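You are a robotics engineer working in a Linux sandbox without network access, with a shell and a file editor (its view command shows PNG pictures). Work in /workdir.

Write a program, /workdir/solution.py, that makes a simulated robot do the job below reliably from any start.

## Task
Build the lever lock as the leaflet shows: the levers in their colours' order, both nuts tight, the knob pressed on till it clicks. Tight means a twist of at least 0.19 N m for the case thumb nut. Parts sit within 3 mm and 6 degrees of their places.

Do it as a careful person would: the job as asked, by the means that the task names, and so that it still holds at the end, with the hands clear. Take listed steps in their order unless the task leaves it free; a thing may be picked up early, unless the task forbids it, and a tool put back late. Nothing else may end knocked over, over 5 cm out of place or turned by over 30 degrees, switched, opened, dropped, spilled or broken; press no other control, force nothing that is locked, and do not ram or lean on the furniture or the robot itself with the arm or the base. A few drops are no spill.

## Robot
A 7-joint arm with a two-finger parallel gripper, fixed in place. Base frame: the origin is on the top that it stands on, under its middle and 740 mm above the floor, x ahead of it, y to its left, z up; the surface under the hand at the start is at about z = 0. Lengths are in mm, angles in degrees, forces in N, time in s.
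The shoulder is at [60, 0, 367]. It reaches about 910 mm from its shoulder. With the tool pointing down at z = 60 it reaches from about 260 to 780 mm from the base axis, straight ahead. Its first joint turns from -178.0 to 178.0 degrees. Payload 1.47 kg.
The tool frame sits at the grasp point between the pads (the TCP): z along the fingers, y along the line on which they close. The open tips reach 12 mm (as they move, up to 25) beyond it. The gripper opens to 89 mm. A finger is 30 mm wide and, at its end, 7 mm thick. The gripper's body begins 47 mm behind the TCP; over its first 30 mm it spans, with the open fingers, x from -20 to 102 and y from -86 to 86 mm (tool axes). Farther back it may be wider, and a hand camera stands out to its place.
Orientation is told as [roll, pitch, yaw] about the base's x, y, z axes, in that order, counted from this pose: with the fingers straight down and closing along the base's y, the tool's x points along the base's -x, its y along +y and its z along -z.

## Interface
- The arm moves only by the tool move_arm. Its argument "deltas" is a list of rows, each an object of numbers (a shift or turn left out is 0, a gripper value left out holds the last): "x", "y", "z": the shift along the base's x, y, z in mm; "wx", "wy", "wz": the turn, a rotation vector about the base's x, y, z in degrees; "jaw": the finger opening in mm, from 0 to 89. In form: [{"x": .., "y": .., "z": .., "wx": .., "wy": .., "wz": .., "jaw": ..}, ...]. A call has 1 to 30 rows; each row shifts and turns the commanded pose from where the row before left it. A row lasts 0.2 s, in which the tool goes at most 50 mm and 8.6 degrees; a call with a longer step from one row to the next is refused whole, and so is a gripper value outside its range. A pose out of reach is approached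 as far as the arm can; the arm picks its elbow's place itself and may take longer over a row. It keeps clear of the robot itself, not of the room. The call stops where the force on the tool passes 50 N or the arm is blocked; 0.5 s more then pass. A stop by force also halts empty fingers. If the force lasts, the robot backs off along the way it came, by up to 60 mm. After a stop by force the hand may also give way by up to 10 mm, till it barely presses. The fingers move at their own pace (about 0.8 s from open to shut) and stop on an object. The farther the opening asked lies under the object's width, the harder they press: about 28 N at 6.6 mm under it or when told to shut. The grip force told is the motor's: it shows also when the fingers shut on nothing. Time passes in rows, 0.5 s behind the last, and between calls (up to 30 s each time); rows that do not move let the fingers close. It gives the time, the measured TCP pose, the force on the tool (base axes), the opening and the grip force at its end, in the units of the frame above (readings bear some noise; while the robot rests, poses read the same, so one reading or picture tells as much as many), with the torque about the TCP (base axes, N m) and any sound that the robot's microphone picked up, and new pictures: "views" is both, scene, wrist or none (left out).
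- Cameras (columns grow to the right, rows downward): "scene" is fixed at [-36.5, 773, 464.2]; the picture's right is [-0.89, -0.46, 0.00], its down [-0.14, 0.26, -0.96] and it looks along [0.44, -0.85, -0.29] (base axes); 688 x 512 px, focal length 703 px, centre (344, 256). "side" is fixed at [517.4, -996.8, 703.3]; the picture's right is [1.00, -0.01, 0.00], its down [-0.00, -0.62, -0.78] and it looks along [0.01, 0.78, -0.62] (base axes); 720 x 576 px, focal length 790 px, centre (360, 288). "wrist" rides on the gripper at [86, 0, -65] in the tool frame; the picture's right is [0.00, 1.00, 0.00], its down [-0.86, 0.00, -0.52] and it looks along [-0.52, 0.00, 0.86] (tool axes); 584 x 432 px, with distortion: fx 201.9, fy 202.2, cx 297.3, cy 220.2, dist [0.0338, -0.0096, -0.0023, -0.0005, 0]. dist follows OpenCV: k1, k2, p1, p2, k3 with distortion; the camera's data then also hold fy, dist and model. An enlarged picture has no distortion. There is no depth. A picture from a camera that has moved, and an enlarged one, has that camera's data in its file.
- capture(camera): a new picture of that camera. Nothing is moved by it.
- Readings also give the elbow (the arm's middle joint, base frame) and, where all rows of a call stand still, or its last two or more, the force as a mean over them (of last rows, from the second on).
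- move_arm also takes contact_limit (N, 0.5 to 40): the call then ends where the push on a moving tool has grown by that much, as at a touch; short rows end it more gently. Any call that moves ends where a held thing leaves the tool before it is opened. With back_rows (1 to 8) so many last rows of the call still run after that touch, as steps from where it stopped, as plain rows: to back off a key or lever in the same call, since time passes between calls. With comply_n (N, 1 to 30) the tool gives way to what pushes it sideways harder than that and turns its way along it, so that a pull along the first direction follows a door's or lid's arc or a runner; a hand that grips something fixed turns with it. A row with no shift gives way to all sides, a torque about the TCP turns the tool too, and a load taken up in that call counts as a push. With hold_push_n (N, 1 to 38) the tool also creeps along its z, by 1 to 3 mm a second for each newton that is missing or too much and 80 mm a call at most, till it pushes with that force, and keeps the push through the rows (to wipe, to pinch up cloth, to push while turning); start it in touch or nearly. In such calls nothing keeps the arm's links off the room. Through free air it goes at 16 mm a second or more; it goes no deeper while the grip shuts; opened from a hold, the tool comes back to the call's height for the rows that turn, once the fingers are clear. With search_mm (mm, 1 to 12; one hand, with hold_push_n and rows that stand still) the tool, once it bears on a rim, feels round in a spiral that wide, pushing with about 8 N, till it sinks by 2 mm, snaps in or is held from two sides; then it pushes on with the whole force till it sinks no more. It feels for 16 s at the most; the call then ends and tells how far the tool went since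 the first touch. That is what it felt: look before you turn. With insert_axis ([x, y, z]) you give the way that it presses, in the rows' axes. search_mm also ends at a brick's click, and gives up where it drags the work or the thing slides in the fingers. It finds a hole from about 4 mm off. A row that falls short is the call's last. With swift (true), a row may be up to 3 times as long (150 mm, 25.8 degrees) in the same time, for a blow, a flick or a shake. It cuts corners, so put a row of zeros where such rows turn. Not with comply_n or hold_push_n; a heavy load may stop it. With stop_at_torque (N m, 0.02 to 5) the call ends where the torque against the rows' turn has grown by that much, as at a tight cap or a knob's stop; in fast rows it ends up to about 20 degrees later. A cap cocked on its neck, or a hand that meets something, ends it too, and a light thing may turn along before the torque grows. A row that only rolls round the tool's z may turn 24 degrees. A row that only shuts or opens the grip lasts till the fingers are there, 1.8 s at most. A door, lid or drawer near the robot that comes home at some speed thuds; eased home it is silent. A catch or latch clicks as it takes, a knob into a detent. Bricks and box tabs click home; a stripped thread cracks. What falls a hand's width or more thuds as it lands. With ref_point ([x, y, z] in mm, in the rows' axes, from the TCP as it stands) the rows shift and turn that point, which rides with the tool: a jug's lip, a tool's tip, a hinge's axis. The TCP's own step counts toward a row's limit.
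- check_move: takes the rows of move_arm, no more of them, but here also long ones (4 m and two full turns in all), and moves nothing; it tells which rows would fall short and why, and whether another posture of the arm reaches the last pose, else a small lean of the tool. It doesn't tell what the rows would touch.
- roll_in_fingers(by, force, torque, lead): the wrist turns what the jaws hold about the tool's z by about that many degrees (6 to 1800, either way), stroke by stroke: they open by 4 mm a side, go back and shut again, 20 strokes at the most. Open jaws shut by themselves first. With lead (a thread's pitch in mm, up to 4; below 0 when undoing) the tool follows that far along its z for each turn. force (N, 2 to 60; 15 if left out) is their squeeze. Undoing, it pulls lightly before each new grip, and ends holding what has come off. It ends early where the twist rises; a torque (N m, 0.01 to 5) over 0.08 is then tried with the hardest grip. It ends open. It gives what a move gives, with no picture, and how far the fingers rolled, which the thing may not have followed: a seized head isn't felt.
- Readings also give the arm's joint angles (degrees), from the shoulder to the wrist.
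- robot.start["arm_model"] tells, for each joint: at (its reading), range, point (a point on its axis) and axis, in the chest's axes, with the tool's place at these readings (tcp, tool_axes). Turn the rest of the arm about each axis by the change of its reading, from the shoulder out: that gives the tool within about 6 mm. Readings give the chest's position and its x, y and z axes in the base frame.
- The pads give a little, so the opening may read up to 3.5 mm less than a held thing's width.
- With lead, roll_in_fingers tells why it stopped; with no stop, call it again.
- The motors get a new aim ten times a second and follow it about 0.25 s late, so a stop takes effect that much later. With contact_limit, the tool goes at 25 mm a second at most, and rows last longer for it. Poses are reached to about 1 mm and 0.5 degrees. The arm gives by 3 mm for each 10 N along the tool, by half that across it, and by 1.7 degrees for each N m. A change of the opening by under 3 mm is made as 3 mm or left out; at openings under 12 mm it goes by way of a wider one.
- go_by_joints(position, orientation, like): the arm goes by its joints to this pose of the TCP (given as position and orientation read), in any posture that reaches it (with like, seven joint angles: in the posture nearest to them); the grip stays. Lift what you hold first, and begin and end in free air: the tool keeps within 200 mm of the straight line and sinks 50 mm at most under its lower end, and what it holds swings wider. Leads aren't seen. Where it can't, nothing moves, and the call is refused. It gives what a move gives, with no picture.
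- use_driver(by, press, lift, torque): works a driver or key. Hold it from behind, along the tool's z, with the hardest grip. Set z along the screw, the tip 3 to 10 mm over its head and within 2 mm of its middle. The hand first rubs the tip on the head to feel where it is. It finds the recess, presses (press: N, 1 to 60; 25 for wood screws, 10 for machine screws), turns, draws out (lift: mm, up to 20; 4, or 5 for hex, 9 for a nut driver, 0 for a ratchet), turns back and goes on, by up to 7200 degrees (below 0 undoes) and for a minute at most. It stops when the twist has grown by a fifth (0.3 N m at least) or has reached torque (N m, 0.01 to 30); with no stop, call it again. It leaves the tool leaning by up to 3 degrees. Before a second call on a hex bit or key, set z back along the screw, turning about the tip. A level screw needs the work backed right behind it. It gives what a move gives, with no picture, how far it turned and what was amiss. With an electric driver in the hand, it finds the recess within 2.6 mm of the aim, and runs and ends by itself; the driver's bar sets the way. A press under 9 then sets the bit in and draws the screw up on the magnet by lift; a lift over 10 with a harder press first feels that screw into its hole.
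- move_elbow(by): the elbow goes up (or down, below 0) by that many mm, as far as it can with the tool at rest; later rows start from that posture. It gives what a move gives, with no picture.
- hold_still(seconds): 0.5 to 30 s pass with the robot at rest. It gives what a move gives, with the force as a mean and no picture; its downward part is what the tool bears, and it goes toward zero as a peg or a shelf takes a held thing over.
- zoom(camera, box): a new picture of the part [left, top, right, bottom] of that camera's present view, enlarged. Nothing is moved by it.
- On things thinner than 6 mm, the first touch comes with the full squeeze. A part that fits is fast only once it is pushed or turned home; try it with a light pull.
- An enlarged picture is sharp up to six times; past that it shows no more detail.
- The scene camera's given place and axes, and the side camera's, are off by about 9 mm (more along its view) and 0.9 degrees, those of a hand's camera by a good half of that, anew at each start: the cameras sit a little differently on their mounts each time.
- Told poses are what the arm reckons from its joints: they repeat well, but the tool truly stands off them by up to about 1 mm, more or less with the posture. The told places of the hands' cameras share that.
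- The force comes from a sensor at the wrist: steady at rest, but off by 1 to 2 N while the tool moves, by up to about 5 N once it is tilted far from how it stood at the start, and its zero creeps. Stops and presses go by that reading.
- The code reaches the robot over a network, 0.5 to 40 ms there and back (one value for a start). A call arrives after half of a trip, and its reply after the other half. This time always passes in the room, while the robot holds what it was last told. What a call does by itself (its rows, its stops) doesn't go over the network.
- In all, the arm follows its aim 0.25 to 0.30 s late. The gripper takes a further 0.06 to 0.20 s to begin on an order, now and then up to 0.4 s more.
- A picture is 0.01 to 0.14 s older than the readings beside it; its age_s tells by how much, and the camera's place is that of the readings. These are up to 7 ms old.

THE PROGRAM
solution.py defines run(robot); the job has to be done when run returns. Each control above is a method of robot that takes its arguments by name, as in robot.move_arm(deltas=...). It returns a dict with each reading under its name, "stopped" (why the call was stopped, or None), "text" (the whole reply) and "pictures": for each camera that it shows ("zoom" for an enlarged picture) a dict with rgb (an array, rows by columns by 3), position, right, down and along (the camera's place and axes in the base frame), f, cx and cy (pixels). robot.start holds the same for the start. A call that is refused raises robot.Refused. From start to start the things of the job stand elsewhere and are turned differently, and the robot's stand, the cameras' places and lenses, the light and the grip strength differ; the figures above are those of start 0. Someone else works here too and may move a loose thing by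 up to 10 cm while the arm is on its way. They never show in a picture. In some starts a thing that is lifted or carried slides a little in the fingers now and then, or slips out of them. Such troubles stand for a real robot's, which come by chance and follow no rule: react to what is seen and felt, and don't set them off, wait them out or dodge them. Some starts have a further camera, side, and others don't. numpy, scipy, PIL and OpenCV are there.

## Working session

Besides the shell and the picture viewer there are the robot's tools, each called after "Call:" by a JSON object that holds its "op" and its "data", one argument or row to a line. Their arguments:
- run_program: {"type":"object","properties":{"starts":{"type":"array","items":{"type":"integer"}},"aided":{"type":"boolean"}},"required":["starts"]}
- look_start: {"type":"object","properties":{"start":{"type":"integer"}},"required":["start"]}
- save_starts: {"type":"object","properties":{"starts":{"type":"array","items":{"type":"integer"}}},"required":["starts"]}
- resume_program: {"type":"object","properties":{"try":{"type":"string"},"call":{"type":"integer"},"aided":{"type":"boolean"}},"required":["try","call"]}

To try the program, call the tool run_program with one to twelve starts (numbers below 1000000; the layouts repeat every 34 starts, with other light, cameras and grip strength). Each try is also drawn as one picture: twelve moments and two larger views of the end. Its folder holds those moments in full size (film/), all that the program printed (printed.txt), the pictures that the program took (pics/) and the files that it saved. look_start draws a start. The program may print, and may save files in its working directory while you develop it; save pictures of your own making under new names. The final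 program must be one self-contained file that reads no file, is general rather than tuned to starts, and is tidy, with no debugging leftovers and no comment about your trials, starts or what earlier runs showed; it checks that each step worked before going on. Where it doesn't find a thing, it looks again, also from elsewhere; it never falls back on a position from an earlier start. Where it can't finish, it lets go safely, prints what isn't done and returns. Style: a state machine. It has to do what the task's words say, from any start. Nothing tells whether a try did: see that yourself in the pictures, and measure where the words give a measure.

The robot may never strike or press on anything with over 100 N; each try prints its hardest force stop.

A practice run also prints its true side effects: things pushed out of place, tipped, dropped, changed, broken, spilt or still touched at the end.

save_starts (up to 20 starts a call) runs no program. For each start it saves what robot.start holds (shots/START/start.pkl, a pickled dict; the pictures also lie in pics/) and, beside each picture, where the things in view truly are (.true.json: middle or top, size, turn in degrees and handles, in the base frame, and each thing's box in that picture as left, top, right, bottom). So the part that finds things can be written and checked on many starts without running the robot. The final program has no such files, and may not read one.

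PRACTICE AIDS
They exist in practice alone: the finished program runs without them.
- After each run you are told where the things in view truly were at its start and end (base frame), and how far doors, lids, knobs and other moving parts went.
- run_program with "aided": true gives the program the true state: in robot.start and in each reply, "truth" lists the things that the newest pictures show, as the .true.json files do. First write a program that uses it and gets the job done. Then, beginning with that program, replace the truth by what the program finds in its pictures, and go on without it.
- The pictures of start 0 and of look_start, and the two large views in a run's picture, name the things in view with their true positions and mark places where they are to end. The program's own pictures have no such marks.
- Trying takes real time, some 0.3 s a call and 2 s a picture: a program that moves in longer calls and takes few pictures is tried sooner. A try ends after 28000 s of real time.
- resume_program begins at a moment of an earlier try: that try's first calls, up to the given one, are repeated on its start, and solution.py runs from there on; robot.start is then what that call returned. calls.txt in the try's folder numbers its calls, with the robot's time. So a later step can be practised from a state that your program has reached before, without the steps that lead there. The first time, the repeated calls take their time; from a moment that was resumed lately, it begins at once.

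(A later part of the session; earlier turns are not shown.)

```bash
cd /workdir && cat src/h_plan.py
```

```text
# ------------------------------------------------------------------------------------------ planning holds

Grips = namedtuple("Grips", "poses costs width give")   # tool poses in a part's frame that share one orientation
Plan = namedtuple("Plan", "cost grip width give opening target seating")    # give: how much narrower it may turn out
STEEPEST = 68                       # the most that the tool may lean
HANDY = 540                         # the distance from the shoulder at which it can lean every way
REGRIP = 2.5                        # the cost of putting a part down and taking it anew
UPS = np.unique(np.round([(turn(z=a) @ turn(y=b))[:3, 2] for a, b in lattice(span(0, 360, 7.5), span(0, 180, 7.5))], 6),
                axis=0)             # the ways up that are tried for putting a part down


@lru_cache(1)
def grips_of(kind):
    """All the ways to hold a part, each with a cost that grows as the hold gets less sure."""
    families = []
    for handle in kind.handles:
        face = lattice(span(*handle.across, 1.5), span(*handle.up, 1))
        balance = undo(handle.frames[0], kind.shape.balance)[::2]
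        places = lattice(span(handle.across[0] - 12, handle.across[1] + 12, 3),
                         handle.depths or np.arange(handle.up[1] - 2.3, handle.up[0] - 24, -2.0))
        for tilt in range(-180, 180, 10):
            axes = turn(y=-tilt) @ DOWN
            side, along = axes[:3:2, 0], axes[:3:2, 2]
            tips = places + (0, PAD * abs(along[0]))
            deep, off = (tips[:, None] - face) @ along, (face - tips[:, None]) @ side
            patch = (deep > 0.6 * handle.margin) & (deep < 28) & (np.abs(off) < PAD - handle.margin)
            share = patch / np.maximum(patch.sum(1, keepdims=True), 1)
            middle = share @ face
            spread = np.sum(share * norm(face - middle[:, None]), 1)
            costs = ((2 + kind.mass * norm(middle - balance) / 700) / (spread + 2) + np.abs(np.sum(share * off, 1)) / 25
                     + 4 / np.clip((deep * patch).max(1), 1, 14))
            kept = np.flatnonzero(patch.any(1))
            kept = kept[np.argsort(costs[kept])]
            poses = np.tile(axes, (len(kept), 1, 1))
            poses[:, :3:2, 3] = tips[kept] - along * tip_reach(handle.width)
            families += [Grips(frame @ poses @ hand, costs[kept], handle.width, 4)
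                         for frame in handle.frames for hand in spins(180) if len(kept)]
    return families


def pinch(shape, grip):
    """What the pads meet of a part as they close: the place of its middle, its width and the hold's cost."""
    x, y, z = undo(grip, shape.skin).T
    inside = np.minimum(PAD - np.abs(x), -z)        # how far inside the pads' outline each point lies
    if (inside > 3).sum() < 20:
        return 0.0, 0.0, np.inf
    low, high = y[inside > 0].min(), y[inside > 0].max()
    slant = max(y[inside > 3].min() - low, high - y[inside > 3].max()) / 3
    left, right = (np.c_[x, z][(inside > 0) & (np.abs(y - side) < 0.7)] for side in (low, high))
    skew = KDTree(left).query(right)[0].min() / (high - low + 0.1)
    lever = norm((left.mean(0) + right.mean(0)) / 2 - undo(grip, shape.balance)[::2])
    cost = 1 + 5 * slant + 4 * skew + lever / 12 + 4 / min(inside.max(), 12)
    return (low + high) / 2, high - low, cost if max(slant, skew) < 0.6 and 3 < high - low < 70 else np.inf


def pinches(part, terrain):
    """Ways to take a part as it lies by whatever of it the pads meet; it may turn as they close."""
    shape, families = part.kind.shape, []
    flattest = min(part.pose[:3, :3].T, key=lambda axis: abs(axis[2]))
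    for yaw, tilt, aside in lattice(range(0, 360, 15), range(-45, 46, 15), range(-18, 19, 6)):
        tips = shift(*apply(part.pose, shape.balance)) @ turn(z=heading(flattest) + yaw) @ shift(aside, 0, -10)
        tips = tips @ turn(y=tilt) @ DOWN
        for settled in (False, True):
            middle, width, cost = pinch(shape, inverse(part.pose) @ tips)
            tool = tips @ shift(0, middle, -tip_reach(min(width, 70)))
            if not settled:
                tips = shift(z=max(terrain.lifts([tool], jaw_points(round(min(width, 70))))[0, 3] + 0.8, 0)) @ tips
        if np.isfinite(cost):
            families.append(Grips((inverse(part.pose) @ tool)[None], np.array([cost]), width, width - 2))
    return families


def fits_between_fingers(shape, grips, width):
    """For each grip, whether nothing of the part but its handle is in the hand's way."""
    skin = shape.skin[::max(1, len(shape.skin) // 900)]
    local = np.abs((skin - grips[:, None, :3, 3]) @ grips[:, :3, :3] + (0, 0, 99))
    x, y, behind = local[..., 0], local[..., 1], tip_reach(width) + 99 - local[..., 2]
    finger = (x < PAD + 1) & (y > width / 2 + 0.6) & (y < width / 2 + 20) & (behind > -0.5)
    return ~(finger | ((behind > 50) & (x < 60))).any(1)


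def slips_off(shape, pose, grip, width):
    """Whether the opened fingers can be drawn off a part without catching on it."""
    tools = [withdrawn(pose @ grip, distance) for distance in (15, 30, 45, 60)]
    return fits_between_fingers(shape, inverse(pose) @ tools, width + RELEASE_SPARE).all()


def sampled(shape, family, count):
    """Some of a family's grips, from the best to the worst."""
    kept = np.arange(0, len(family.poses), max(len(family.poses) // count, 1))
    kept = kept[fits_between_fingers(shape, family.poses[kept], family.width)]
    return family._replace(poses=family.poses[kept], costs=family.costs[kept])


def cheapest(options, count):
    return sorted((option for option in options if option[0] < 99), key=lambda option: option[0])[:count]


def best_of(*plans):
    return min(filter(None, plans), key=lambda plan: plan.cost, default=None)


def lean_cost(lean):
    return np.where(lean < STEEPEST, lean / 90 + (lean / 50) ** 2, np.inf)


@lru_cache(1)
def falls_of(shape):
    """For each way up in which a part may be let go: its foot's level, the way up it comes to lie in, the risk."""
    feet, apart = (shape.hull @ UPS.T).min(0), np.degrees(np.arccos(np.clip(UPS @ UPS.T, -1, 1)))
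    heights = UPS @ shape.balance - feet
    rests = np.where(apart < 11, heights + 0.012 * apart, np.inf).argmin(1)
    for _ in range(6):
        rests = rests[rests]
    margins = np.where(apart[np.ix_(rests, rests)] > 35, apart, 180).min(1)
    risks = angle_between(UPS, UPS[rests]) / 15 + (heights - heights[rests]) / 6 + (15 / margins) ** 2
    return feet, rests, np.where(margins > 10, risks, np.inf)


def table_costs(shape, family):
    """What it costs to hold a part by each of these grips while it is on the table in each way up."""
    axes = family.poses[0][:3, :3]
    lowest = family.poses[:, :3, 3] @ UPS.T + (hand_hull(round(family.width + 6)) @ axes.T @ UPS.T).min(0)
    costs = lean_cost(angle_between(UPS, -axes[:, 2]) + 3) + 5 * np.abs(UPS @ axes[:, 1])
    return np.where(lowest > falls_of(shape)[0] + 0.4, np.float16(costs), np.inf)


def drop_costs(terrain, tools, opening, drop):
    """What it costs to let go at each tool pose, for want of room or height."""
    lifts = np.maximum(terrain.lifts(tools, hand_points(round(opening))) + 0.4, 0)[:, 1:]
    return np.where(lifts <= drop, 0.5 / ROOMS[2:] + lifts / max(drop, 4), np.inf).min(1)


class Planner:
    """Finds a grip that serves both where a part lies and where it is to go."""

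    def __init__(self, chain, kit, others, part):
        self.chain, self.kit, self.others, self.part, self.shape = chain, kit, others, part, part.kind.shape
        self.around, self.at_seat = (Terrain(kit, others, at) for at in (part.body.middle, (kit @ part.seat)[:3, 3]))
        self.families, self.picks = self.rated(grips_of(part.kind)), {}

    def strain(self, poses):
        """How awkward each tool pose is for the arm; without end where it is out of reach."""
        poses = np.reshape(poses, (-1, 4, 4))
        if not len(poses):
            return np.zeros(0)
        joints, reached = self.chain.solve(poses)
        cost = 0.4 * (joints[:, 6] / 150) ** 4 + np.maximum(15 - joints[:, 5], 0) / 8 + 0.3 * (joints[:, 3] < 42)
        return np.where(reached, cost + lean_cost(angle_between(poses[:, :3, 2], -EZ)), np.inf)

    def rated(self, families):
        """The families of grips that the arm can take where the part lies, each with its strain."""
        fresh = [family for family in families if (self.part.pose @ family.poses[0])[2, 2] < -0.3]
        costs = self.strain([self.part.pose @ family.poses[0] for family in fresh])
        return [(cost, family) for cost, family in zip(costs, fresh) if np.isfinite(cost)]

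    def pickable(self, family):
        """The grips of a family for which there is room where the part lies, and the openings for them."""
        if id(family.poses) not in self.picks:
            hand = hand_points(round(family.width + PICK_SPARE))
            kept = np.flatnonzero(self.around.room(self.part.pose @ family.poses, hand[::9]) >= 0)
            kept = kept[fits_between_fingers(self.shape, family.poses[kept], family.width)]
            kept = np.r_[kept[:110], kept[110::max(len(kept) // 110, 1)]]
            room = self.around.room(self.part.pose @ family.poses[kept], hand)
            kept, room = kept[room >= 0.5], room[room >= 0.5]
            self.picks[id(family.poses)] = (
                family._replace(poses=family.poses[kept], costs=family.costs[kept] + 0.8 / room),
                family.width + PICK_SPARE + np.minimum(room, 6))
        return self.picks[id(family.poses)]

    def choose(self, options, terrain, seating):
        """The best plan among options of (cost so far, family of grips, the part's pose at the end)."""
        best, (spare, drop) = None, (RELEASE_SPARE, self.part.kind.drop) if seating else (6, 1)
        for cost, family, target in sorted(options, key=lambda option: option[0] + option[1].costs[0]):
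            if not cost + family.costs[0] < (best.cost - 0.15 if best else 99):
                break
            grips, openings = self.pickable(family)
            totals = cost + grips.costs + drop_costs(terrain, target @ grips.poses, family.width + spare, drop)
            for index in np.argsort(totals)[:3]:
                if totals[index] < (best.cost if best else 99) and self.serves(grips.poses[index], family.width, target):
                    best = Plan(totals[index], grips.poses[index], *family[2:], openings[index], target, seating)
        return best

    def serves(self, grip, width, target):
        """Whether a grip has not failed before, and can be taken and left again at both ends."""
        ends = np.array([self.part.pose, target])
        return (not any(np.allclose((ends[0] @ grip)[:3, :3], pose[:3, :3], atol=0.1) for pose in self.part.refused)
                and all(slips_off(self.shape, end, grip, width) for end in ends)
                and np.isfinite(self.strain(ends @ grip)).all())

    def seatings(self, families):
        """For each family, the part's poses in its seat to which the arm can bring it, with their costs."""
        kind, seat = self.part.kind, self.kit @ self.part.seat
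        options = [(number, 0.3 * (other > 0 and not kind.proud), seat @ twin)
                   for number, family in enumerate(families) for other, twin in enumerate(kind.twins)
                   if (twin @ family.poses[0])[2, 2] < (-0.999 if kind is NUT else -0.37)]
        strains = self.strain([target @ families[number].poses[0] for number, _, target in options])
        found = [[] for _ in families]
        for (number, cost, target), strain in zip(options, strains):
            found[number].append((cost + 1.5 * strain, target))
        return [cheapest(options, 4) for options in found]

    def to_seat(self):
        seatings = self.seatings([family for _, family in self.families])
        return self.choose([(cost + more, family, target) for (cost, family), options in zip(self.families, seatings)
                            for more, target in options], self.at_seat, True)

    @cached_property
    def falls(self):
        """The ways up that the part comes to lie in, and the costs of letting it go; what was tried costs more."""
        _, rests, risks = falls_of(self.shape)
        return rests, risks + REGRIP + sum(2.0 * (angle_between(UPS, up) < 14) for up in self.part.releases)

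    @cached_property
    def prospects(self):
        """For each family and each way up: its best grip to begin with, and the cost all the way to the seat."""
        kind, (rests, risks), every = self.part.kind, self.falls, grips_of(self.part.kind)
        families = [sampled(self.shape, family, max(6000 // len(every), 12)) for family in every]
        families = [family for family in families if len(family.poses)]
        seated = [np.min([cost + drop_costs(self.at_seat, target @ family.poses, family.width + RELEASE_SPARE, kind.drop)
                          for cost, target in options[:2]] + [np.full(len(family.poses), 40)], 0)
                  for family, options in zip(families, self.seatings(families))]
        tables = [table_costs(self.shape, family) for family in families]
        firsts, totals = np.zeros((len(families), len(UPS)), np.int16), np.full((len(families), len(UPS)), 40.0)
        for _ in range(4):
            onward = risks + totals.min(0)[rests]
            for number, (family, table, direct) in enumerate(zip(families, tables, seated)):
                costs = table.T + family.costs + np.minimum(direct, (table + onward).min(1))
                firsts[number], totals[number] = costs.argmin(1), np.minimum(costs.min(1), 50)
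        return families, firsts, totals

    def outlook(self, targets, terrain):
        """What it costs to go on after the part has been let go in each of these poses, all the same way up."""
        families, firsts, totals = self.prospects
        number = (UPS @ targets[0][2, :3]).argmax()
        rest = self.falls[0][number]
        best = np.argsort(totals[:, rest])[:20]
        grips = np.array([families[family].poses[firsts[family, rest]] for family in best])
        rested = targets @ nudged(np.eye(4), np.r_[0, 0, 0, rotation_vector(aligning(UPS[rest], UPS[number]))],
                                  self.shape.middle)
        rested[:, 2, 3] += apply(targets[0], self.shape.hull)[:, 2].min() - apply(rested[0], self.shape.hull)[:, 2].min()
        tools = np.reshape(rested[:, None] @ grips, (-1, 4, 4))
        costs = self.strain(tools) + 20 * (terrain.room(tools, hand_points(40)[::7], -3) < 2)
        return (np.minimum(costs.reshape(len(targets), -1), 20) + totals[best, rest]).min(1)

    def free_spots(self):
        """Places at a handy reach, flat and clear far enough around, with their costs and what stands there."""
        terrain = Terrain(self.kit, self.others, self.kit[:3, 3], 500, 2.0)
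        uneven = cv2.morphologyEx(terrain.heights, cv2.MORPH_GRADIENT, np.ones((3, 3))) > 1
        tall = terrain.heights > MAT_TOP + 2
        spots = apply(self.kit, lattice(span(-280, 300, 10), span(-280, 110, 10), (0,)))
        flat, clear = (2 * cv2.distanceTransform(np.uint8(~mask), cv2.DIST_L2, 3)[terrain.cells(spots)]
                       for mask in (uneven, tall))
        spots[:, 2] = terrain.heights[terrain.cells(spots)]
        off = np.abs(norm((spots - SHOULDER)[:, :2]) - HANDY)
        costs = (off / 60 + (off / 150) ** 4 + norm(spots - self.part.body.middle) / 300 + (spots[:, 2] < 5) * 0.5
                 + np.maximum(self.shape.radius + 60 - clear, 0) / 15 + 99 * (spots[:, 2] > MAT_TOP + 2)
                 + 12 * np.maximum(1 - flat / (self.shape.radius + 14), 0))
        costs -= costs.min()
        for _ in range(6):
            cost, spot = costs.min(), spots[costs.argmin()]
            costs[norm(spots - spot) < 60] = np.inf
            yield cost, spot, Terrain(self.kit, self.others, spot)

    def placings(self, up, spot, terrain):
        """The poses on a spot, with one way up, in which the part has room, and what it costs to go on from them."""
        pose = aligning(up + 1e-6 * EY, EZ) @ shift(*-self.shape.middle)
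        pose = shift(z=-apply(pose, self.shape.hull)[:, 2].min()) @ pose
        targets = np.array([shift(*spot) @ spin @ pose for spin in spins(30)])
        costs = self.outlook(targets, terrain)
        return [(cost, target) for cost, target, room in zip(costs, targets, terrain.room(targets, self.shape.skin, -1))
                if room > 5]

    def parkings(self, pose, grip):
        """The poses in which the part may be put down as it hangs in the fingers; the best first."""
        for _, spot, terrain in islice(self.free_spots(), 3):
            options = [(cost + self.strain(target @ grip)[0] + drop_costs(terrain, [target @ grip], 45, 20)[0], target)
                       for cost, target in self.placings(pose[2, :3], spot, terrain)]
            yield from (target for _, target in cheapest(options, 4))

    def to_table(self, families, most_turn):
        """A plan that puts the part down on a free spot, so that the rest of its way gets easier."""
        (rests, risks), turns, options = self.falls, angle_between(UPS, self.part.pose[2, :3]), []
        onward = np.where(turns <= most_turn, self.prospects[2].min(0)[rests], 99)
        risks = risks + 2 * REGRIP * ((turns[rests] < 30) & (onward > 2 * REGRIP))      # no nearer to the right way up
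        for cost, family in families:
            grips = self.pickable(family)[0]
            if len(grips.poses):
                costs = cost + risks + (table_costs(self.shape, grips).T + grips.costs).min(1)
                options += [(costs[up] + onward[up], costs[up] - grips.costs.min(), family, up)
                            for up in np.argsort(costs + onward)[:4]]
        options, best = cheapest(options, 120), None
        for extra, spot, terrain in self.free_spots() if options else ():
            if best and best.cost < options[0][0] + 0.5 * extra + 3.5:
                break
            placings = {up: self.placings(UPS[up], spot, terrain) for up in {option[3] for option in options}}
            placed = [(cost + more, family, target) for _, cost, family, up in options for more, target in placings[up]]
            strains = self.strain([target @ family.poses[0] for _, family, target in placed])
            best = best_of(best, self.choose([(cost + 0.5 * (strain + extra), *rest)
                                              for (cost, *rest), strain in zip(placed, strains)], terrain, False))
        return best

    def plan(self):
        """Straight to the seat if a good grip does for that; else by way of the table, if that is surer."""
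        best = self.to_seat()
        if not best or best.cost > 5.5:
            best = best_of(best, self.to_table(self.families, 180))
        if not best or best.cost > 14:
            best = best_of(best, self.to_table(self.rated(pinches(self.part, self.around)), 20))
        return best
```

```bash
cd /workdir && cat src/i_work.py
```

```text
# ---------------------------------------------------------------------------------- moving and looking about

HEADROOM = 58       # nothing that may have been moved unseen stands higher than this


class Failure(Exception):
    """A step did not work."""


def over(pose, terrain, points):
    """A pose raised till the points are well clear of all that is below."""
    return raised(pose, max(terrain.lifts([pose], points)[0, -1] + 10, 0))


def route(start, goal, terrain, points):
    """Poses that lead up from start, round the shoulder at a safe height, and down to the goal."""
    a, b = polar(start), polar(goal)
    length = max(norm(goal[:3, 3] - start[:3, 3]), 2.4 * norm((b - a)[3:]))
    legs = int(np.clip(length / 70, 1, 8))
    steps = 1 + int(length / 12 / legs)
    way = np.linspace(a, b, legs * steps + 1)
    rise = terrain.lifts([from_polar(*at) for at in way], points)[:, -1] + 10
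    safe = maximum_filter1d(np.where(rise > 0, way[:, 2] + rise, 0), 2 * steps + 1)[::steps]
    way = way[::steps]
    way[:, 2] = np.maximum(way[:, 2], np.minimum(np.maximum.accumulate(safe), np.maximum.accumulate(safe[::-1])[::-1]))
    return [from_polar(*at) for at in way] + [goal]


class Worker:
    """Travels and looks, clear of everything that is known to stand around."""

    def __init__(self, robot):
        self.arm = Arm(robot)
        self.kit = None
        self.parts = parts_list()
        self.part = None            # the part in work
        self.held = None            # its pose in the tool's frame while the fingers hold it
        self.held_width = 0.0
        self.wary = False           # whether something may stand or hang in the way unseen
        self.mirages = []           # the bodies that a close look has not borne out

    def bodies(self, without=None):
        fixed = [] if self.kit is None else [Body(CASE, self.kit), Body(HOLDERS, self.kit)]
        return fixed + [part.body for part in self.parts if part is not without and part.pose is not None]

    def part_bodies(self):
        """The parts whose poses are known, the one in the fingers too."""
        if self.held is None:
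            return self.bodies()[2:]
        return self.bodies(self.part)[2:] + [Body(self.part.kind.shape, self.arm.tool @ self.held)]

    def overall(self, without=None):
        terrain = Terrain(self.kit, self.bodies(without if self.held is None else self.part), 400 * EX, 900, 2.0)
        lowest = HEADROOM - 10 + self.wary * (30 if self.held is None else 2 * self.part.kind.shape.radius + 30)
        terrain.heights[1:-1, 1:-1] = np.maximum(terrain.heights[1:-1, 1:-1], lowest)
        return terrain

    def outline(self, opening=0, held=None):
        """Points on the hand and on what it holds, in the tool's frame."""
        points, held = hand_points(round(opening or self.arm.opening)), self.held if held is None else held
        return points if held is None else np.vstack([points, apply(held, self.part.kind.shape.skin)])

    def travel(self, goal, then=(), jaw=None):
        """Goes to a pose in free air if the arm can, and can then go on through further poses."""
        arm, terrain = self.arm, self.overall()
        points = self.outline() if self.held is not None else mitten_points(round(max(arm.opening, jaw or 0)))
        if arm.flipped and self.held is None:
            spot = from_polar(heading(apply(self.kit, (-60, -200, 0)) - SHOULDER), HANDY, 240, 0)
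            arm.move(*route(raised(arm.aim, max(240 - arm.aim[2, 3], 0)), spot, terrain, points))
            arm.go_by_joints(spot)
        path = route(arm.aim, goal, terrain, points)
        if self.held is None and not arm.chain.solve(path[1:] + list(then))[1].all():
            return False
        arm.raise_elbow(0.5)
        if not arm.can_follow(path + list(then)):
            arm.raise_elbow(0.03)
            if not arm.can_follow(path + list(then)):
                return False
        if not arm.move(*path, jaw=jaw, rest=2, stride=48 if self.held is None else 30):
            self.check_grip()
            self.wary = True
            raise Failure("the arm was stopped on its way")
        return True

    def rise(self):
        """Goes straight up till the hand is clear of everything."""
        self.grope(over(self.arm.aim, self.overall(), self.outline(WIDE_OPEN)), 25, 5)

    def viewpoints(self, point, distance):
        """Tool poses that the arm can take to look at a point, and their lines of sight."""
        poses, sights = [], []
        for roll, lean, slant in lattice(range(-135, 136, 45), (-16, 0, 18, 36), np.radians((10, 26))):
            axes = from_polar(heading(point - SHOULDER), 0, 0, roll, 0, -lean)[:3, :3]
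            sights.append(axes @ (-np.sin(slant), 0, np.cos(slant)))
            poses.append(rigid(axes, point - distance * sights[-1] - axes @ CAMERA[:3, 3]))
        poses, sights = np.array(poses), np.array(sights)
        joints, good = self.arm.chain.solve(poses)
        good &= (joints[:, 5] > 12) & (self.overall().room(poses, mitten_points(WIDE_OPEN), 10) >= 10)
        return poses[good], sights[good]

    def face(self, point, distances, preference):
        """Goes to the viewpoint that the preference, a cost of its polar pose and line of sight, likes best."""
        options, roll = [], polar(self.arm.aim)[3]
        for distance in distances:
            options += [(preference(polar(pose), sight) + abs(polar(pose)[3] - roll) / 20 + distance / 4, pose, sight)
                        for pose, sight in zip(*self.viewpoints(point, distance))]
        for _, pose, sight in sorted(options, key=lambda option: option[0])[:6]:
            if self.travel(pose, jaw=WIDE_OPEN):
                return sight
        return None

    def overview(self, point, aside, tile):
        """Four views that together show the table around a point, from above it or a little aside."""
        def preference(at, sight):
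            return angle_between(sight, -EZ) + (380 - at[2]) / 3

        if self.face(point + aside, (230 + tile, 190 + tile), preference) is None:
            return []
        across, along = unit(self.arm.tool[:3, 1] * (1, 1, 0)), unit(np.cross(self.arm.tool[:3, 1], EZ))
        return [self.arm.zoom(point + 1.35 * tile * a * across + tile * b * along, 1.1 * tile)
                for a, b in lattice((-1, 1), (-1, 1))]

    def overviews(self, spots, tile):
        stations = list(filter(None, [self.overview(point, aside, tile) for point, aside in spots]))
        if not stations:
            raise Failure("the table cannot be looked at")
        self.follow_case(stations)
        return stations

    def close_ups(self, body, count, margin):
        """Close views of a body from several sides."""
        views, sights = [], []

        def preference(at, sight):
            apart = min([angle_between(sight, other) for other in sights] + [45])
            hidden = STAND.hide(body.hull, body.middle - 200 * sight).mean()
            return max(angle_between(sight, -EZ), 25) - 2 * apart + 100 * hidden

        for _ in range(count):
            sight = self.face(body.middle, (165, 200, 250), preference)
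            if sight is not None:
                sights.append(sight)
                views.append(self.arm.zoom(body.hull, margin))
        return views

    def examine(self, part, credible):
        """Looks closely at the place where a part is thought to be; tells its pose, if it is there, and the views.

        In its seat a part's edges run close to those of others, so there none of them are claimed.
        """
        kind, body, others, near_seat = part.kind, part.body, self.bodies(part), part.near_seat(self.kit)
        views = self.close_ups(body, 2, 16)
        if not views:
            return None, views
        for view in () if near_seat else views:
            view.claim([Body(BARE_MAT, self.kit), *others])
        place = undo(self.kit, body.middle)
        relief = Relief([[view] for view in views], place[:2] - 22, place[:2] + 22, self.kit)
        level = max(body.hull[:, 2].min() - self.kit[2, 3], 0)
        guesses = next(relief.search(kind.shape, kind.rests, (level,), 1, len(kind.rests)))
        fit = best_fit(kind, [part.pose] + guesses, views, others, self.kit, 0.2)
        if fit.score > (LIKELY if near_seat else credible):
            return kind.nearest(fit.pose, part.pose), views
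        if fit.score < FAINT:
            self.mirages.append(body)
        return None, views

    def grope(self, goal, limit=3.0, stride=1.5):
        """A slow move that ends at a touch; tells whether it got to the goal."""
        arrived = self.arm.move(goal, stride=stride, swing=2, contact_limit=limit)
        self.check_grip()
        return arrived

    def check_grip(self):
        if self.held is not None and (abs(self.arm.opening - self.held_width) > 4 or not self.holding()):
            self.held_width = self.arm.opening
            raise Failure(f"the {self.part.name} slipped")

    def holding(self):
        return self.held is not None and self.arm.opening > 1.5

    def check_hold(self):
        """Finds how the part sits in the fingers by now; tells whether that could be seen."""
        kind, tool = self.part.kind, self.arm.tool
        guess = Body(kind.shape, tool @ self.held)
        fit = fit_in_hand(guess, self.arm.zoom(guess.hull, 8), self.bodies(self.part), tool, kind.play)
        if fit.score > FAINT:
            self.held = inverse(tool) @ fit.pose
        else:
            self.wary = True
        return fit.score > FAINT

    def kit_near(self, point):
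        """The kit's pose as it shows around a point from where the hand is now."""
        fit = fit_case(self.kit, [self.arm.zoom(point, 50)], self.part_bodies())
        return fit.pose if fit.score > FAINT else self.kit

    def follow_case(self, stations=None):
        """Looks whether the case has been pushed; the mat and what lies on it have then gone along."""
        stations = stations or [[self.arm.zoom(apply(self.kit, CASE.hull))]]
        kit = pushed_case(self.kit, stations, self.part_bodies())
        if kit is not None:
            for part in self.parts:
                if part.pose is not None and part.body.hull[:, 2].min() > self.kit[2, 3] + MAT_TOP / 2:
                    part.pose = kit @ inverse(self.kit) @ part.pose
            self.kit = self.arm.chain.kit = kit
```

```bash
cd /workdir && cat src/j_job.py
```

```text
# ------------------------------------------------------------------------------------------------ the job

TRIES = 12                  # how often one part may be begun
SURVEY = ((-180, 10), (-160, -200), (0, -210), (0, 10), (160, 20), (160, -200), (320, -190), (380, -80), (300, 20))
WORK_PLACE = (((-320, -340), (450, 165)), ((-420, -420), (520, 175)))     # searched at first, and later on
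NUT_WIDTH = NUT.handles[0].width
SNUG, TIGHT = 0.09, 0.19    # twists in N m: of a nut that has come down on the cover, and of a tight one
PUSHES = (8, 14, 20, 26, 32, 38, 38)    # in N, on the knob
STROKES = 26                # the half turns that a nut may take
SEARCH = [radius * np.array([np.cos(2.4 * n), np.sin(2.4 * n)]) for n, radius in enumerate(0.32 * np.arange(22) ** 0.5)]
FAILURES = 20               # how many steps may fail in all


class Job(Worker):
    """The state machine: each state does one step, checks it and returns the next state."""

    def __init__(self, robot):
        super().__init__(robot)
        self.plan = self.planner = None
        self.surveys = self.tries = self.failures = self.strokes = 0
        self.snug = False       # whether the nut in work has come down on the cover
        self.idle_twist = 0.0   # what the wrist reads with the fingers free

    def start(self):
        """Draws the hand in, away from whatever may stand around, and turns it to the middle of its range."""
        arm = self.arm
        at = polar(arm.aim)
        at[3] += 360 * round((arm.reading["joint angles"][6] - at[3]) / 360)
        inside = np.r_[np.clip(at[0], -70, 10), 370, 300, at[3], 0, 0]
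        way = np.vstack([np.linspace(at, inside, 4), np.linspace(inside, inside * (1, 1, 1, 0, 0, 0), 5)])
        arm.move(*(from_polar(*at) for at in way))
        arm.raise_elbow()
        return self.find_case

    def find_case(self):
        arm = self.arm
        for azimuth in (-10, -40, 20):
            way = np.linspace(polar(arm.aim), (azimuth, 360, 300, 0, 0, -25), 4)
            arm.move(*(from_polar(*at) for at in way), jaw=WIDE_OPEN, rest=2)
            spots = [apply(shift(SHOULDER[0]) @ turn(z=azimuth), spot) for spot in lattice((350, 560), (-280, 0, 280), (0,))]
            views = [arm.zoom(spot, 130) for spot in spots]
            relief = Relief([views], (250, -450), (750, 450), np.eye(4))
            for pose, in relief.search(CASE, UP, (MAT_TOP,), 3):
                fit = refine(Body(CASE, pose), views, spread=(5, 5, 10, 1, 1, 4), reach=5, slack=0.4)
                if fit.score > 0.3 and fit.seen > 300:
                    self.kit = arm.chain.kit = fit.pose
                    return self.calibrate
        raise Failure("the lock case was not found")

    def calibrate(self):
        """Looks at the case from many sides to learn where it stands and how the camera sits on the hand."""
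        eyes, cases, miss = [], [], np.inf
        for roll, lean in ((0, 0), (45, 18), (135, 0), (90, -16), (-45, 18), (-135, 0), (-90, 18), (0, -16)):
            point = apply(self.kit, (10, 0, 45))
            if self.face(point, (210,), lambda at, sight: abs(at[3] - roll) + 2 * abs(at[5] + lean)) is None:
                continue
            view = self.arm.zoom(apply(self.kit, lattice((-70, 100), (-55, 55), (50,))), 2)
            fit = max((refine(Body(CASE, self.kit), [view], spread=(6, 6, 6, 1, 1, 1), reach=reach, most=2000)
                       for reach in (2, 5, 12)), key=lambda fit: fit.score)
            if fit.score > 0.3:
                eyes.append(view.pose @ inverse(self.arm.mount))
                cases.append(eyes[-1] @ inverse(view.pose) @ fit.pose)
                self.arm.mount, self.kit, miss = calibrated(eyes, cases)
        if len(eyes) < 4 or miss > 0.5:
            self.kit, self.arm.mount = None, np.eye(4)
            raise Failure("the views of the case do not agree")
        return self.survey

    def survey(self):
        """Looks over the whole work place, each time from other spots, and finds all the loose parts."""
        again = min(self.surveys, 1)
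        aside = apply(turn(z=140 * self.surveys), (45 * again, 0, 0))
        stations = self.overviews([(apply(self.kit, aside + (x, y, 0)), 0) for x, y in SURVEY], 100)
        loose = [part for part in self.parts if not part.done and (part is not self.part or part.pose is None)]
        self.surveys += 1
        self.identify(loose, stations, WORK_PLACE[again], again)
        return self.next_part

    def seek(self):
        """Looks for the part around the place where it was lost; it may lie there in any way."""
        point = np.r_[self.part.lost_at[:2], 20]
        stations = self.overviews([(point, apply(spin @ turn(z=50 * self.tries), 70 * EX)) for spin in spins(120)], 55)
        place = undo(self.kit, point)[:2]
        for rigour in (1, 2):
            if self.part.pose is None:
                self.identify([self.part], stations, (place - 110, place + 110), rigour)
        return self.survey if self.part.pose is None else self.next_part

    def identify(self, parts, stations, area, rigour):
        """Takes the best sightings that do not get in each other's way; looks closer at the doubtful ones."""
        def merit(sighting):
            body = Body(sighting[0].shape, sighting[1].pose)
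            alike = sum(other.shape is body.shape and norm(other.middle - body.middle) < 8 for other in self.mirages)
            return sighting[1].score * 0.85 ** alike

        doubts = Counter()
        fixed = self.bodies()[:2] + [part.body for part in self.parts if part not in parts and part.pose is not None]
        sightings = sorted(sight_parts(parts, stations, fixed, self.kit, area, rigour), key=merit, reverse=True)
        for part in parts:
            part.lose()
        for kind, fit in sightings:
            part = next((part for part in parts if part.kind is kind and part.pose is None), None)
            if part is None or any(Body(kind.shape, fit.pose).overlap(other) > 0.06 for other in self.bodies()):
                continue
            if merit((kind, fit)) >= SURE:
                part.pose = fit.pose
            elif doubts[kind] < 4:
                doubts[kind] += 1
                part.pose = fit.pose
                part.pose, _ = self.examine(part, self.credible)
        sort_levers([part for part in parts if part.kind is LEVER], stations)

    @property
    def credible(self):
        """The score from which a close look is believed; it sinks as the search goes on."""
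        return LIKELY - 0.015 * max(self.tries - 2, 0)

    def next_part(self):
        part = next((part for part in self.parts if not part.done), None)
        if part is None:
            return self.finish
        if part is not self.part:
            self.part, self.tries, self.wary = part, 0, False
        self.tries += 1
        if self.tries > TRIES or self.failures >= FAILURES:
            return self.finish
        return self.inspect if part.pose is not None else self.survey if part.lost_at is None else self.seek

    def inspect(self):
        """Looks closely at the part in work."""
        part = self.part
        pose, views = self.examine(part, self.credible)
        seen = part
        if pose is not None and part.kind is LEVER:
            seen, pose = self.read_lever(pose, views)
        if pose is None or seen.done:
            part.lose()
            return self.seek
        part.pose, seen.pose = seen.pose, pose      # two levers that were mistaken for each other change places
        if seen is not part:
            return self.next_part
        if part.near_seat(self.kit):
            self.follow_case()
            part.pose = pose
        if part.sits(self.kit):
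            return self.seated
        if part.fast:
            raise Failure(f"the {part.name} is fast but does not sit as it should")
        self.planner = Planner(self.arm.chain, self.kit, self.bodies(part), part)
        return self.choose_grip

    def read_lever(self, pose, views):
        """Tells which lever has been seen, and its pose; the outline is the same both ways up, but not the print."""
        printed, misses = face_up(pose, views), paint_misses(pose, views)
        lever = min(self.parts, key=lambda part: misses.get(part.name, np.inf)) if printed else self.part
        return lever, pose if printed == (pose[2, 2] > 0) else pose @ LEVER_OVER

    def choose_grip(self):
        self.plan = self.planner.plan()
        if self.plan is None or len(self.part.refused) > 15:
            self.part.refused = ()
            raise Failure(f"no grip was found for the {self.part.name}")
        if self.plan.seating and self.part.kind is NUT:
            spin = polar(self.plan.target @ self.plan.grip)[3] - polar(self.on_nut())[3]
            self.plan = self.plan._replace(target=self.plan.target @ turn(z=spin))
        return self.approach

    def approach(self):
        """Goes over the part and looks whether it still lies as it did."""
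        arm, part, plan = self.arm, self.part, self.plan
        grip, end = part.pose @ plan.grip, plan.target @ plan.grip
        terrain, laden = self.overall(part), self.outline(plan.width, inverse(plan.grip))
        hover = over(withdrawn(grip, 25), self.overall(), mitten_points(round(plan.opening)))
        onward = [withdrawn(grip, 25), grip, *route(grip, over(end, terrain, laden), terrain, laden), end]
        if not self.travel(hover, onward, plan.opening):
            part.refused += (grip,)
            return self.choose_grip
        view = arm.zoom(part.body.hull, 6)
        fit = refine(part.body, [view], self.bodies(part), (0.7, 0.7, 0.3, 0.3, 0.3, 1.5), reach=2)
        if fit.seen < 25:       # something else hides it from here
            return self.pick
        if fit.score < 0.7 * LIKELY:
            part.refused += (grip,)
            return self.next_part
        part.pose = fit.pose
        return self.pick

    def pick(self):
        """Shuts the fingers on the part; where they would have little of it, they go down till they touch."""
        arm, part, plan = self.arm, self.part, self.plan
        grip = part.pose @ plan.grip
        x, _, z = undo(plan.grip, part.kind.shape.skin).T
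        bite = np.minimum(PAD - np.abs(x), tip_reach(plan.width) - z).max()
        flat = bite < 5 and (part.kind.drop > 2.5 or not plan.seating)
        if self.grope(withdrawn(grip, 25), 4, 5) and not self.grope(grip @ shift(z=2.7 * flat), 3, 2.5) and not flat:
            arm.move(withdrawn(arm.aim, 0.7))
        if norm(grip[:3, 3] - arm.tool[:3, 3]) > 2.5 + 1.2 * flat:
            part.refused += (grip,)
            raise Failure(f"the fingers met something on their way to the {part.name}")
        arm.grip(0)
        if not -plan.give < arm.opening - plan.width < 2:
            raise Failure(f"the fingers did not close on the {part.name}")
        self.held, self.held_width = inverse(arm.tool) @ part.pose, arm.opening
        return self.lift

    def lift(self):
        """Lifts the part clear of what is around it; from under the stand's edge it is drawn out first."""
        way, hull = [self.arm.aim], self.part.body.hull
        if STAND.gaps(lift(hull[:, :2], STAND_TOP))[0] < 4:
            way += [raised(way[0], 6), shift(STAND_FRONT + 6 - hull[:, 0].min(), 0, 6) @ way[0]]
        rise = self.planner.around.lifts(way[-1:], self.outline())[0, -3]
        if not all(self.grope(pose, 25, 5) for pose in way[1:] + [raised(way[-1], np.clip(rise, 0, 60) + 12)]):
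            self.held = None
            raise Failure(f"the {self.part.name} is stuck")
        self.check_hold()
        return self.carry

    def bring(self):
        """Takes the part over the place where it is to go, if the arm can."""
        goal = self.plan.target @ inverse(self.held)
        return self.travel(over(goal, self.overall(), self.outline()), [goal])

    def carry(self):
        if not self.bring():
            raise Failure(f"the {self.part.name} cannot be brought to its place")
        return self.insert if self.plan.seating else self.set_down

    def set_down(self):
        self.check_hold()
        target = self.plan.target @ inverse(self.held)
        if self.grope(raised(target, 8), 4, 5):
            self.grope(raised(target, -2))
        return self.release

    def insert(self):
        """Lowers the part into its seat; where it is held up, tries again a little aside."""
        arm, part, seat = self.arm, self.part, inverse(self.kit) @ self.plan.target
        self.see_hold()
        self.follow_case()
        target = self.kit @ seat
        terrain = Terrain(self.kit, self.bodies(part), target[:3, 3])
        hand, offsets = hand_points(round(self.plan.width + RELEASE_SPARE)), list(SEARCH)
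        hold, arm.clicked = self.held, False    # each look starts from this hold, so that its errors do not add up
        for _ in SEARCH:
            goal, aside = target @ inverse(self.held), offsets.pop(0)
            entry = max(terrain.lifts([goal], self.outline())[0, -4], 0) + 9
            if arm.aim[2, 3] < goal[2, 3] + entry:
                self.grope(raised(arm.aim, goal[2, 3] + entry - arm.aim[2, 3]), 15, 4)
            self.grope(raised(goal, entry), 4, 5)
            self.held = hold
            self.see_hold()
            if norm(apply(self.held - hold, part.kind.shape.hull)).max() > 2:
                hold = self.held
            falls = terrain.lifts([target @ inverse(self.held)], hand)[0, :3] + 0.8
            slid = norm(step_between(self.held, inverse(self.plan.grip), part.kind.shape.middle)) > 5
            if slid and falls[0] > part.kind.drop + 2:
                raise Failure(f"the {part.name} has slid too far in the fingers")
            fall = np.clip(falls[falls < part.kind.drop + 2].max(initial=falls[0]), -1, part.kind.drop)
            goal = self.kit_near(target[:3, 3]) @ shift(*aside) @ seat @ inverse(self.held)
            arm.settle(raised(goal, entry))
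            free = arm.force
            self.grope(raised(goal, fall), 2.5)
            if arm.tool[2, 3] - goal[2, 3] < max(fall, 0) + 1.8 + part.kind.proud:
                return self.start_thread if part.kind is NUT else self.release
            nudge = ((arm.force - free) @ self.kit[:3, :3])[:2]
            if norm(nudge) > 0.5 and norm(aside) < 1.6:
                offsets.insert(0, aside + 0.55 * unit(nudge))
        raise Failure(f"the {part.name} does not go into its seat")

    def see_hold(self):
        if not self.check_hold():
            raise Failure(f"the {self.part.name} cannot be made out in the fingers")

    def release(self):
        arm, part = self.arm, self.part
        part.pose, self.held = arm.tool @ self.held, None
        self.let_go(self.plan.width)
        if self.plan.seating:
            return self.verify
        part.pose, part.releases = at_rest(part.body), (*part.releases, part.pose[2, :3])
        return self.next_part

    def open_fingers(self, width, spare):
        """Opens the fingers beyond a part's width, as far as there is room."""
        arm = self.arm
        terrain = Terrain(self.kit, self.bodies(self.part), arm.tool[:3, 3], 150)
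        openings = [min(round(width + more), WIDE_OPEN) for more in np.linspace(spare, RELEASE_SPARE, 6)]
        roomy = [opening for opening in openings if terrain.room([arm.tool], hand_points(opening), -1.5)[0] >= 1]
        arm.grip(max((roomy + openings[-1:])[0], 12))

    def let_go(self, width):
        self.open_fingers(width, 12)
        self.grope(withdrawn(self.arm.aim, 25), 8, 5)
        self.arm.move(raised(self.arm.aim, 25), rest=2)

    def verify(self):
        """Looks whether the part sits in its seat."""
        part = self.part
        seated = Body(part.kind.shape, part.kind.nearest(self.kit @ part.seat, part.pose))
        fit = fit_in_seat(seated, [self.arm.zoom(seated.hull, 10)], self.bodies(part))
        part.pose = fit.pose
        return self.seated if fit.score > LIKELY and part.sits(self.kit) else self.next_part

    def seated(self):
        part = self.part
        if part.kind.proud and not part.fast:
            return self.reach_nut if part.kind is NUT else self.press
        part.done = True
        return self.next_part

    def on_nut(self, turned=0.0, height=0.0):
        """The tool's pose at a nut's stud, so far into a half turn whose ends are clear of the cover's boss."""
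        azimuth, radius, seat = polar(self.kit @ self.part.seat @ DOWN)[:3]
        roll = np.clip((azimuth - heading(self.kit[:3, 0])) % 180 - 180, -150, -30)
        return from_polar(azimuth, radius, seat + 4.5 + tip_reach(NUT_WIDTH) + height, roll + turned)

    def start_thread(self):
        """Gives the nut half a turn about its own axis under a light push, so that the thread takes."""
        arm, axis = self.arm, (self.arm.tool @ self.held)[:3, 3]
        arm.move(*(nudged(arm.aim, np.r_[np.zeros(5), -angle], axis) for angle in span(30, 180, 30)), hold_push_n=3)
        arm.aim = arm.tool
        self.part.pose, self.held, self.strokes, self.snug = arm.tool @ self.held, None, 0, False
        return self.regrip

    def reach_nut(self):
        if not self.travel(self.on_nut(0, 30), [self.on_nut(), self.on_nut(90), self.on_nut(180)], NUT_WIDTH + 7):
            raise Failure(f"the {self.part.name} is out of reach")
        self.strokes, self.snug = 0, False
        return self.regrip

    def regrip(self):
        """Opens the fingers, turns them back above the cover's boss and takes the nut anew."""
        arm = self.arm
        self.strokes += 1
        if self.strokes > STROKES:
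            raise Failure(f"the {self.part.name} does not get tight")
        self.open_fingers(NUT_WIDTH, 7)
        turned = wrapped(polar(arm.aim)[3] - polar(self.on_nut(90))[3]) + 90
        arm.move(self.on_nut(turned, 10), rest=0)
        arm.roll(-turned, jaw=NUT_WIDTH + 7)
        if not self.grope(self.on_nut(), 4, 5):
            raise Failure(f"the fingers met something on their way to the {self.part.name}")
        self.idle_twist = arm.twist
        arm.grip(0)
        if not -4 < arm.opening - NUT_WIDTH < 1.5:
            raise Failure(f"the fingers did not close on the {self.part.name}")
        return self.tighten if self.snug else self.screw

    def screw(self):
        """Runs the nut down by half a turn, or till it is snug."""
        self.snug = not self.arm.roll(180, stop_at_torque=SNUG)
        return self.regrip

    def tighten(self):
        """Turns the nut as hard as the grip allows, then feels in small steps whether that is tight."""
        arm, twists = self.arm, []
        arm.roll(35, swing=4, rest=0)
        for _ in range(25):
            arm.roll(2, rest=0)
            twists.append(arm.twist - self.idle_twist)
            if twists[-1] > TIGHT + max(0.08 - 0.004 * len(twists), 0.02):
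                self.part.fast = True
                self.let_go(NUT_WIDTH)
                return self.verify
        self.snug = max(twists) > SNUG
        return self.regrip

    def press(self):
        """Presses on the knob with the shut fingers, harder and harder, till it clicks."""
        arm, knob = self.arm, self.part
        top = rigid(place=apply(knob.pose, 2 * knob.kind.shape.middle)) @ DOWN
        azimuth, radius, height = polar(top)[:3]
        touch = from_polar(azimuth, radius, height + tip_reach(0), np.clip(polar(arm.aim)[3], -90, 90))
        if not self.travel(raised(touch, 20), [touch], 0):
            raise Failure("the knob is out of reach")
        if self.grope(raised(touch, -4)):
            raise Failure("the fingers did not meet the knob")
        for push in PUSHES:
            drift = (touch - arm.tool)[:2, 3]
            arm.move(shift(*drift) @ arm.aim, stride=1, rest=8, hold_push_n=push)
            if arm.clicked:
                break
        arm.move(raised(arm.aim, 50), stride=8, rest=2)
        arm.aim = arm.tool
        knob.fast = arm.clicked
        return self.verify if knob.fast else self.next_part

    def recover(self):
        """Frees the hand after a step that failed, and has a new look around."""
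        arm, part = self.arm, self.part
        if self.kit is None:
            return self.start
        if self.holding():
            return self.park
        if self.held is not None:
            part.pose, self.held = arm.tool @ self.held, None
            return self.trace_fall
        if arm.reading["gripper_force"] > 5:
            self.open_fingers(arm.opening, 8)
        self.rise()
        return self.survey

    def trace_fall(self):
        """A part that has been dropped may have fallen into its seat; else it is sought."""
        part = self.part
        self.rise()
        if not part.near_seat(self.kit):
            part.lose()
            return self.seek
        part.pose = part.kind.nearest(self.kit @ part.seat, part.pose)
        return self.next_part

    def park(self):
        """Takes a part that will not go where it should to a free spot, to grip it anew."""
        self.rise()
        for target in self.planner.parkings(self.arm.tool @ self.held, inverse(self.held)):
            self.plan = self.plan._replace(target=target, seating=False)
            if self.bring():
                return self.set_down
        self.put_down()
        return self.trace_fall

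    def put_down(self):
        """Lowers what the fingers hold till it touches, and lets it go."""
        arm, part = self.arm, self.part
        arm.move(raised(arm.aim, -150), stride=4, contact_limit=3)
        part.pose, self.held = arm.tool @ self.held, None
        self.let_go(self.held_width)

    def finish(self):
        """Puts down what the fingers still hold, right where they are, and takes the hand clear."""
        arm = self.arm
        if self.holding():
            self.put_down()
        arm.move(raised(arm.aim, np.clip(260 - arm.aim[2, 3], 0, 100)))
        return self.report

    def report(self):
        missing = [part.name for part in self.parts if not part.done]
        print("Not done: " + ", ".join(missing) if missing else "The lock is built.")

    def after(self, failure):
        """The state that follows on a failure."""
        print(f"Trouble: {failure}")
        self.failures += 1
        beyond = self.failures - FAILURES
        return self.recover if beyond <= 0 else self.finish if beyond == 1 else self.report


def run(robot):
    job = Job(robot)
    state = job.start
    while state:
        try:
            state = state()
        except (Failure, robot.Refused) as failure:
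            state = job.after(failure)
```

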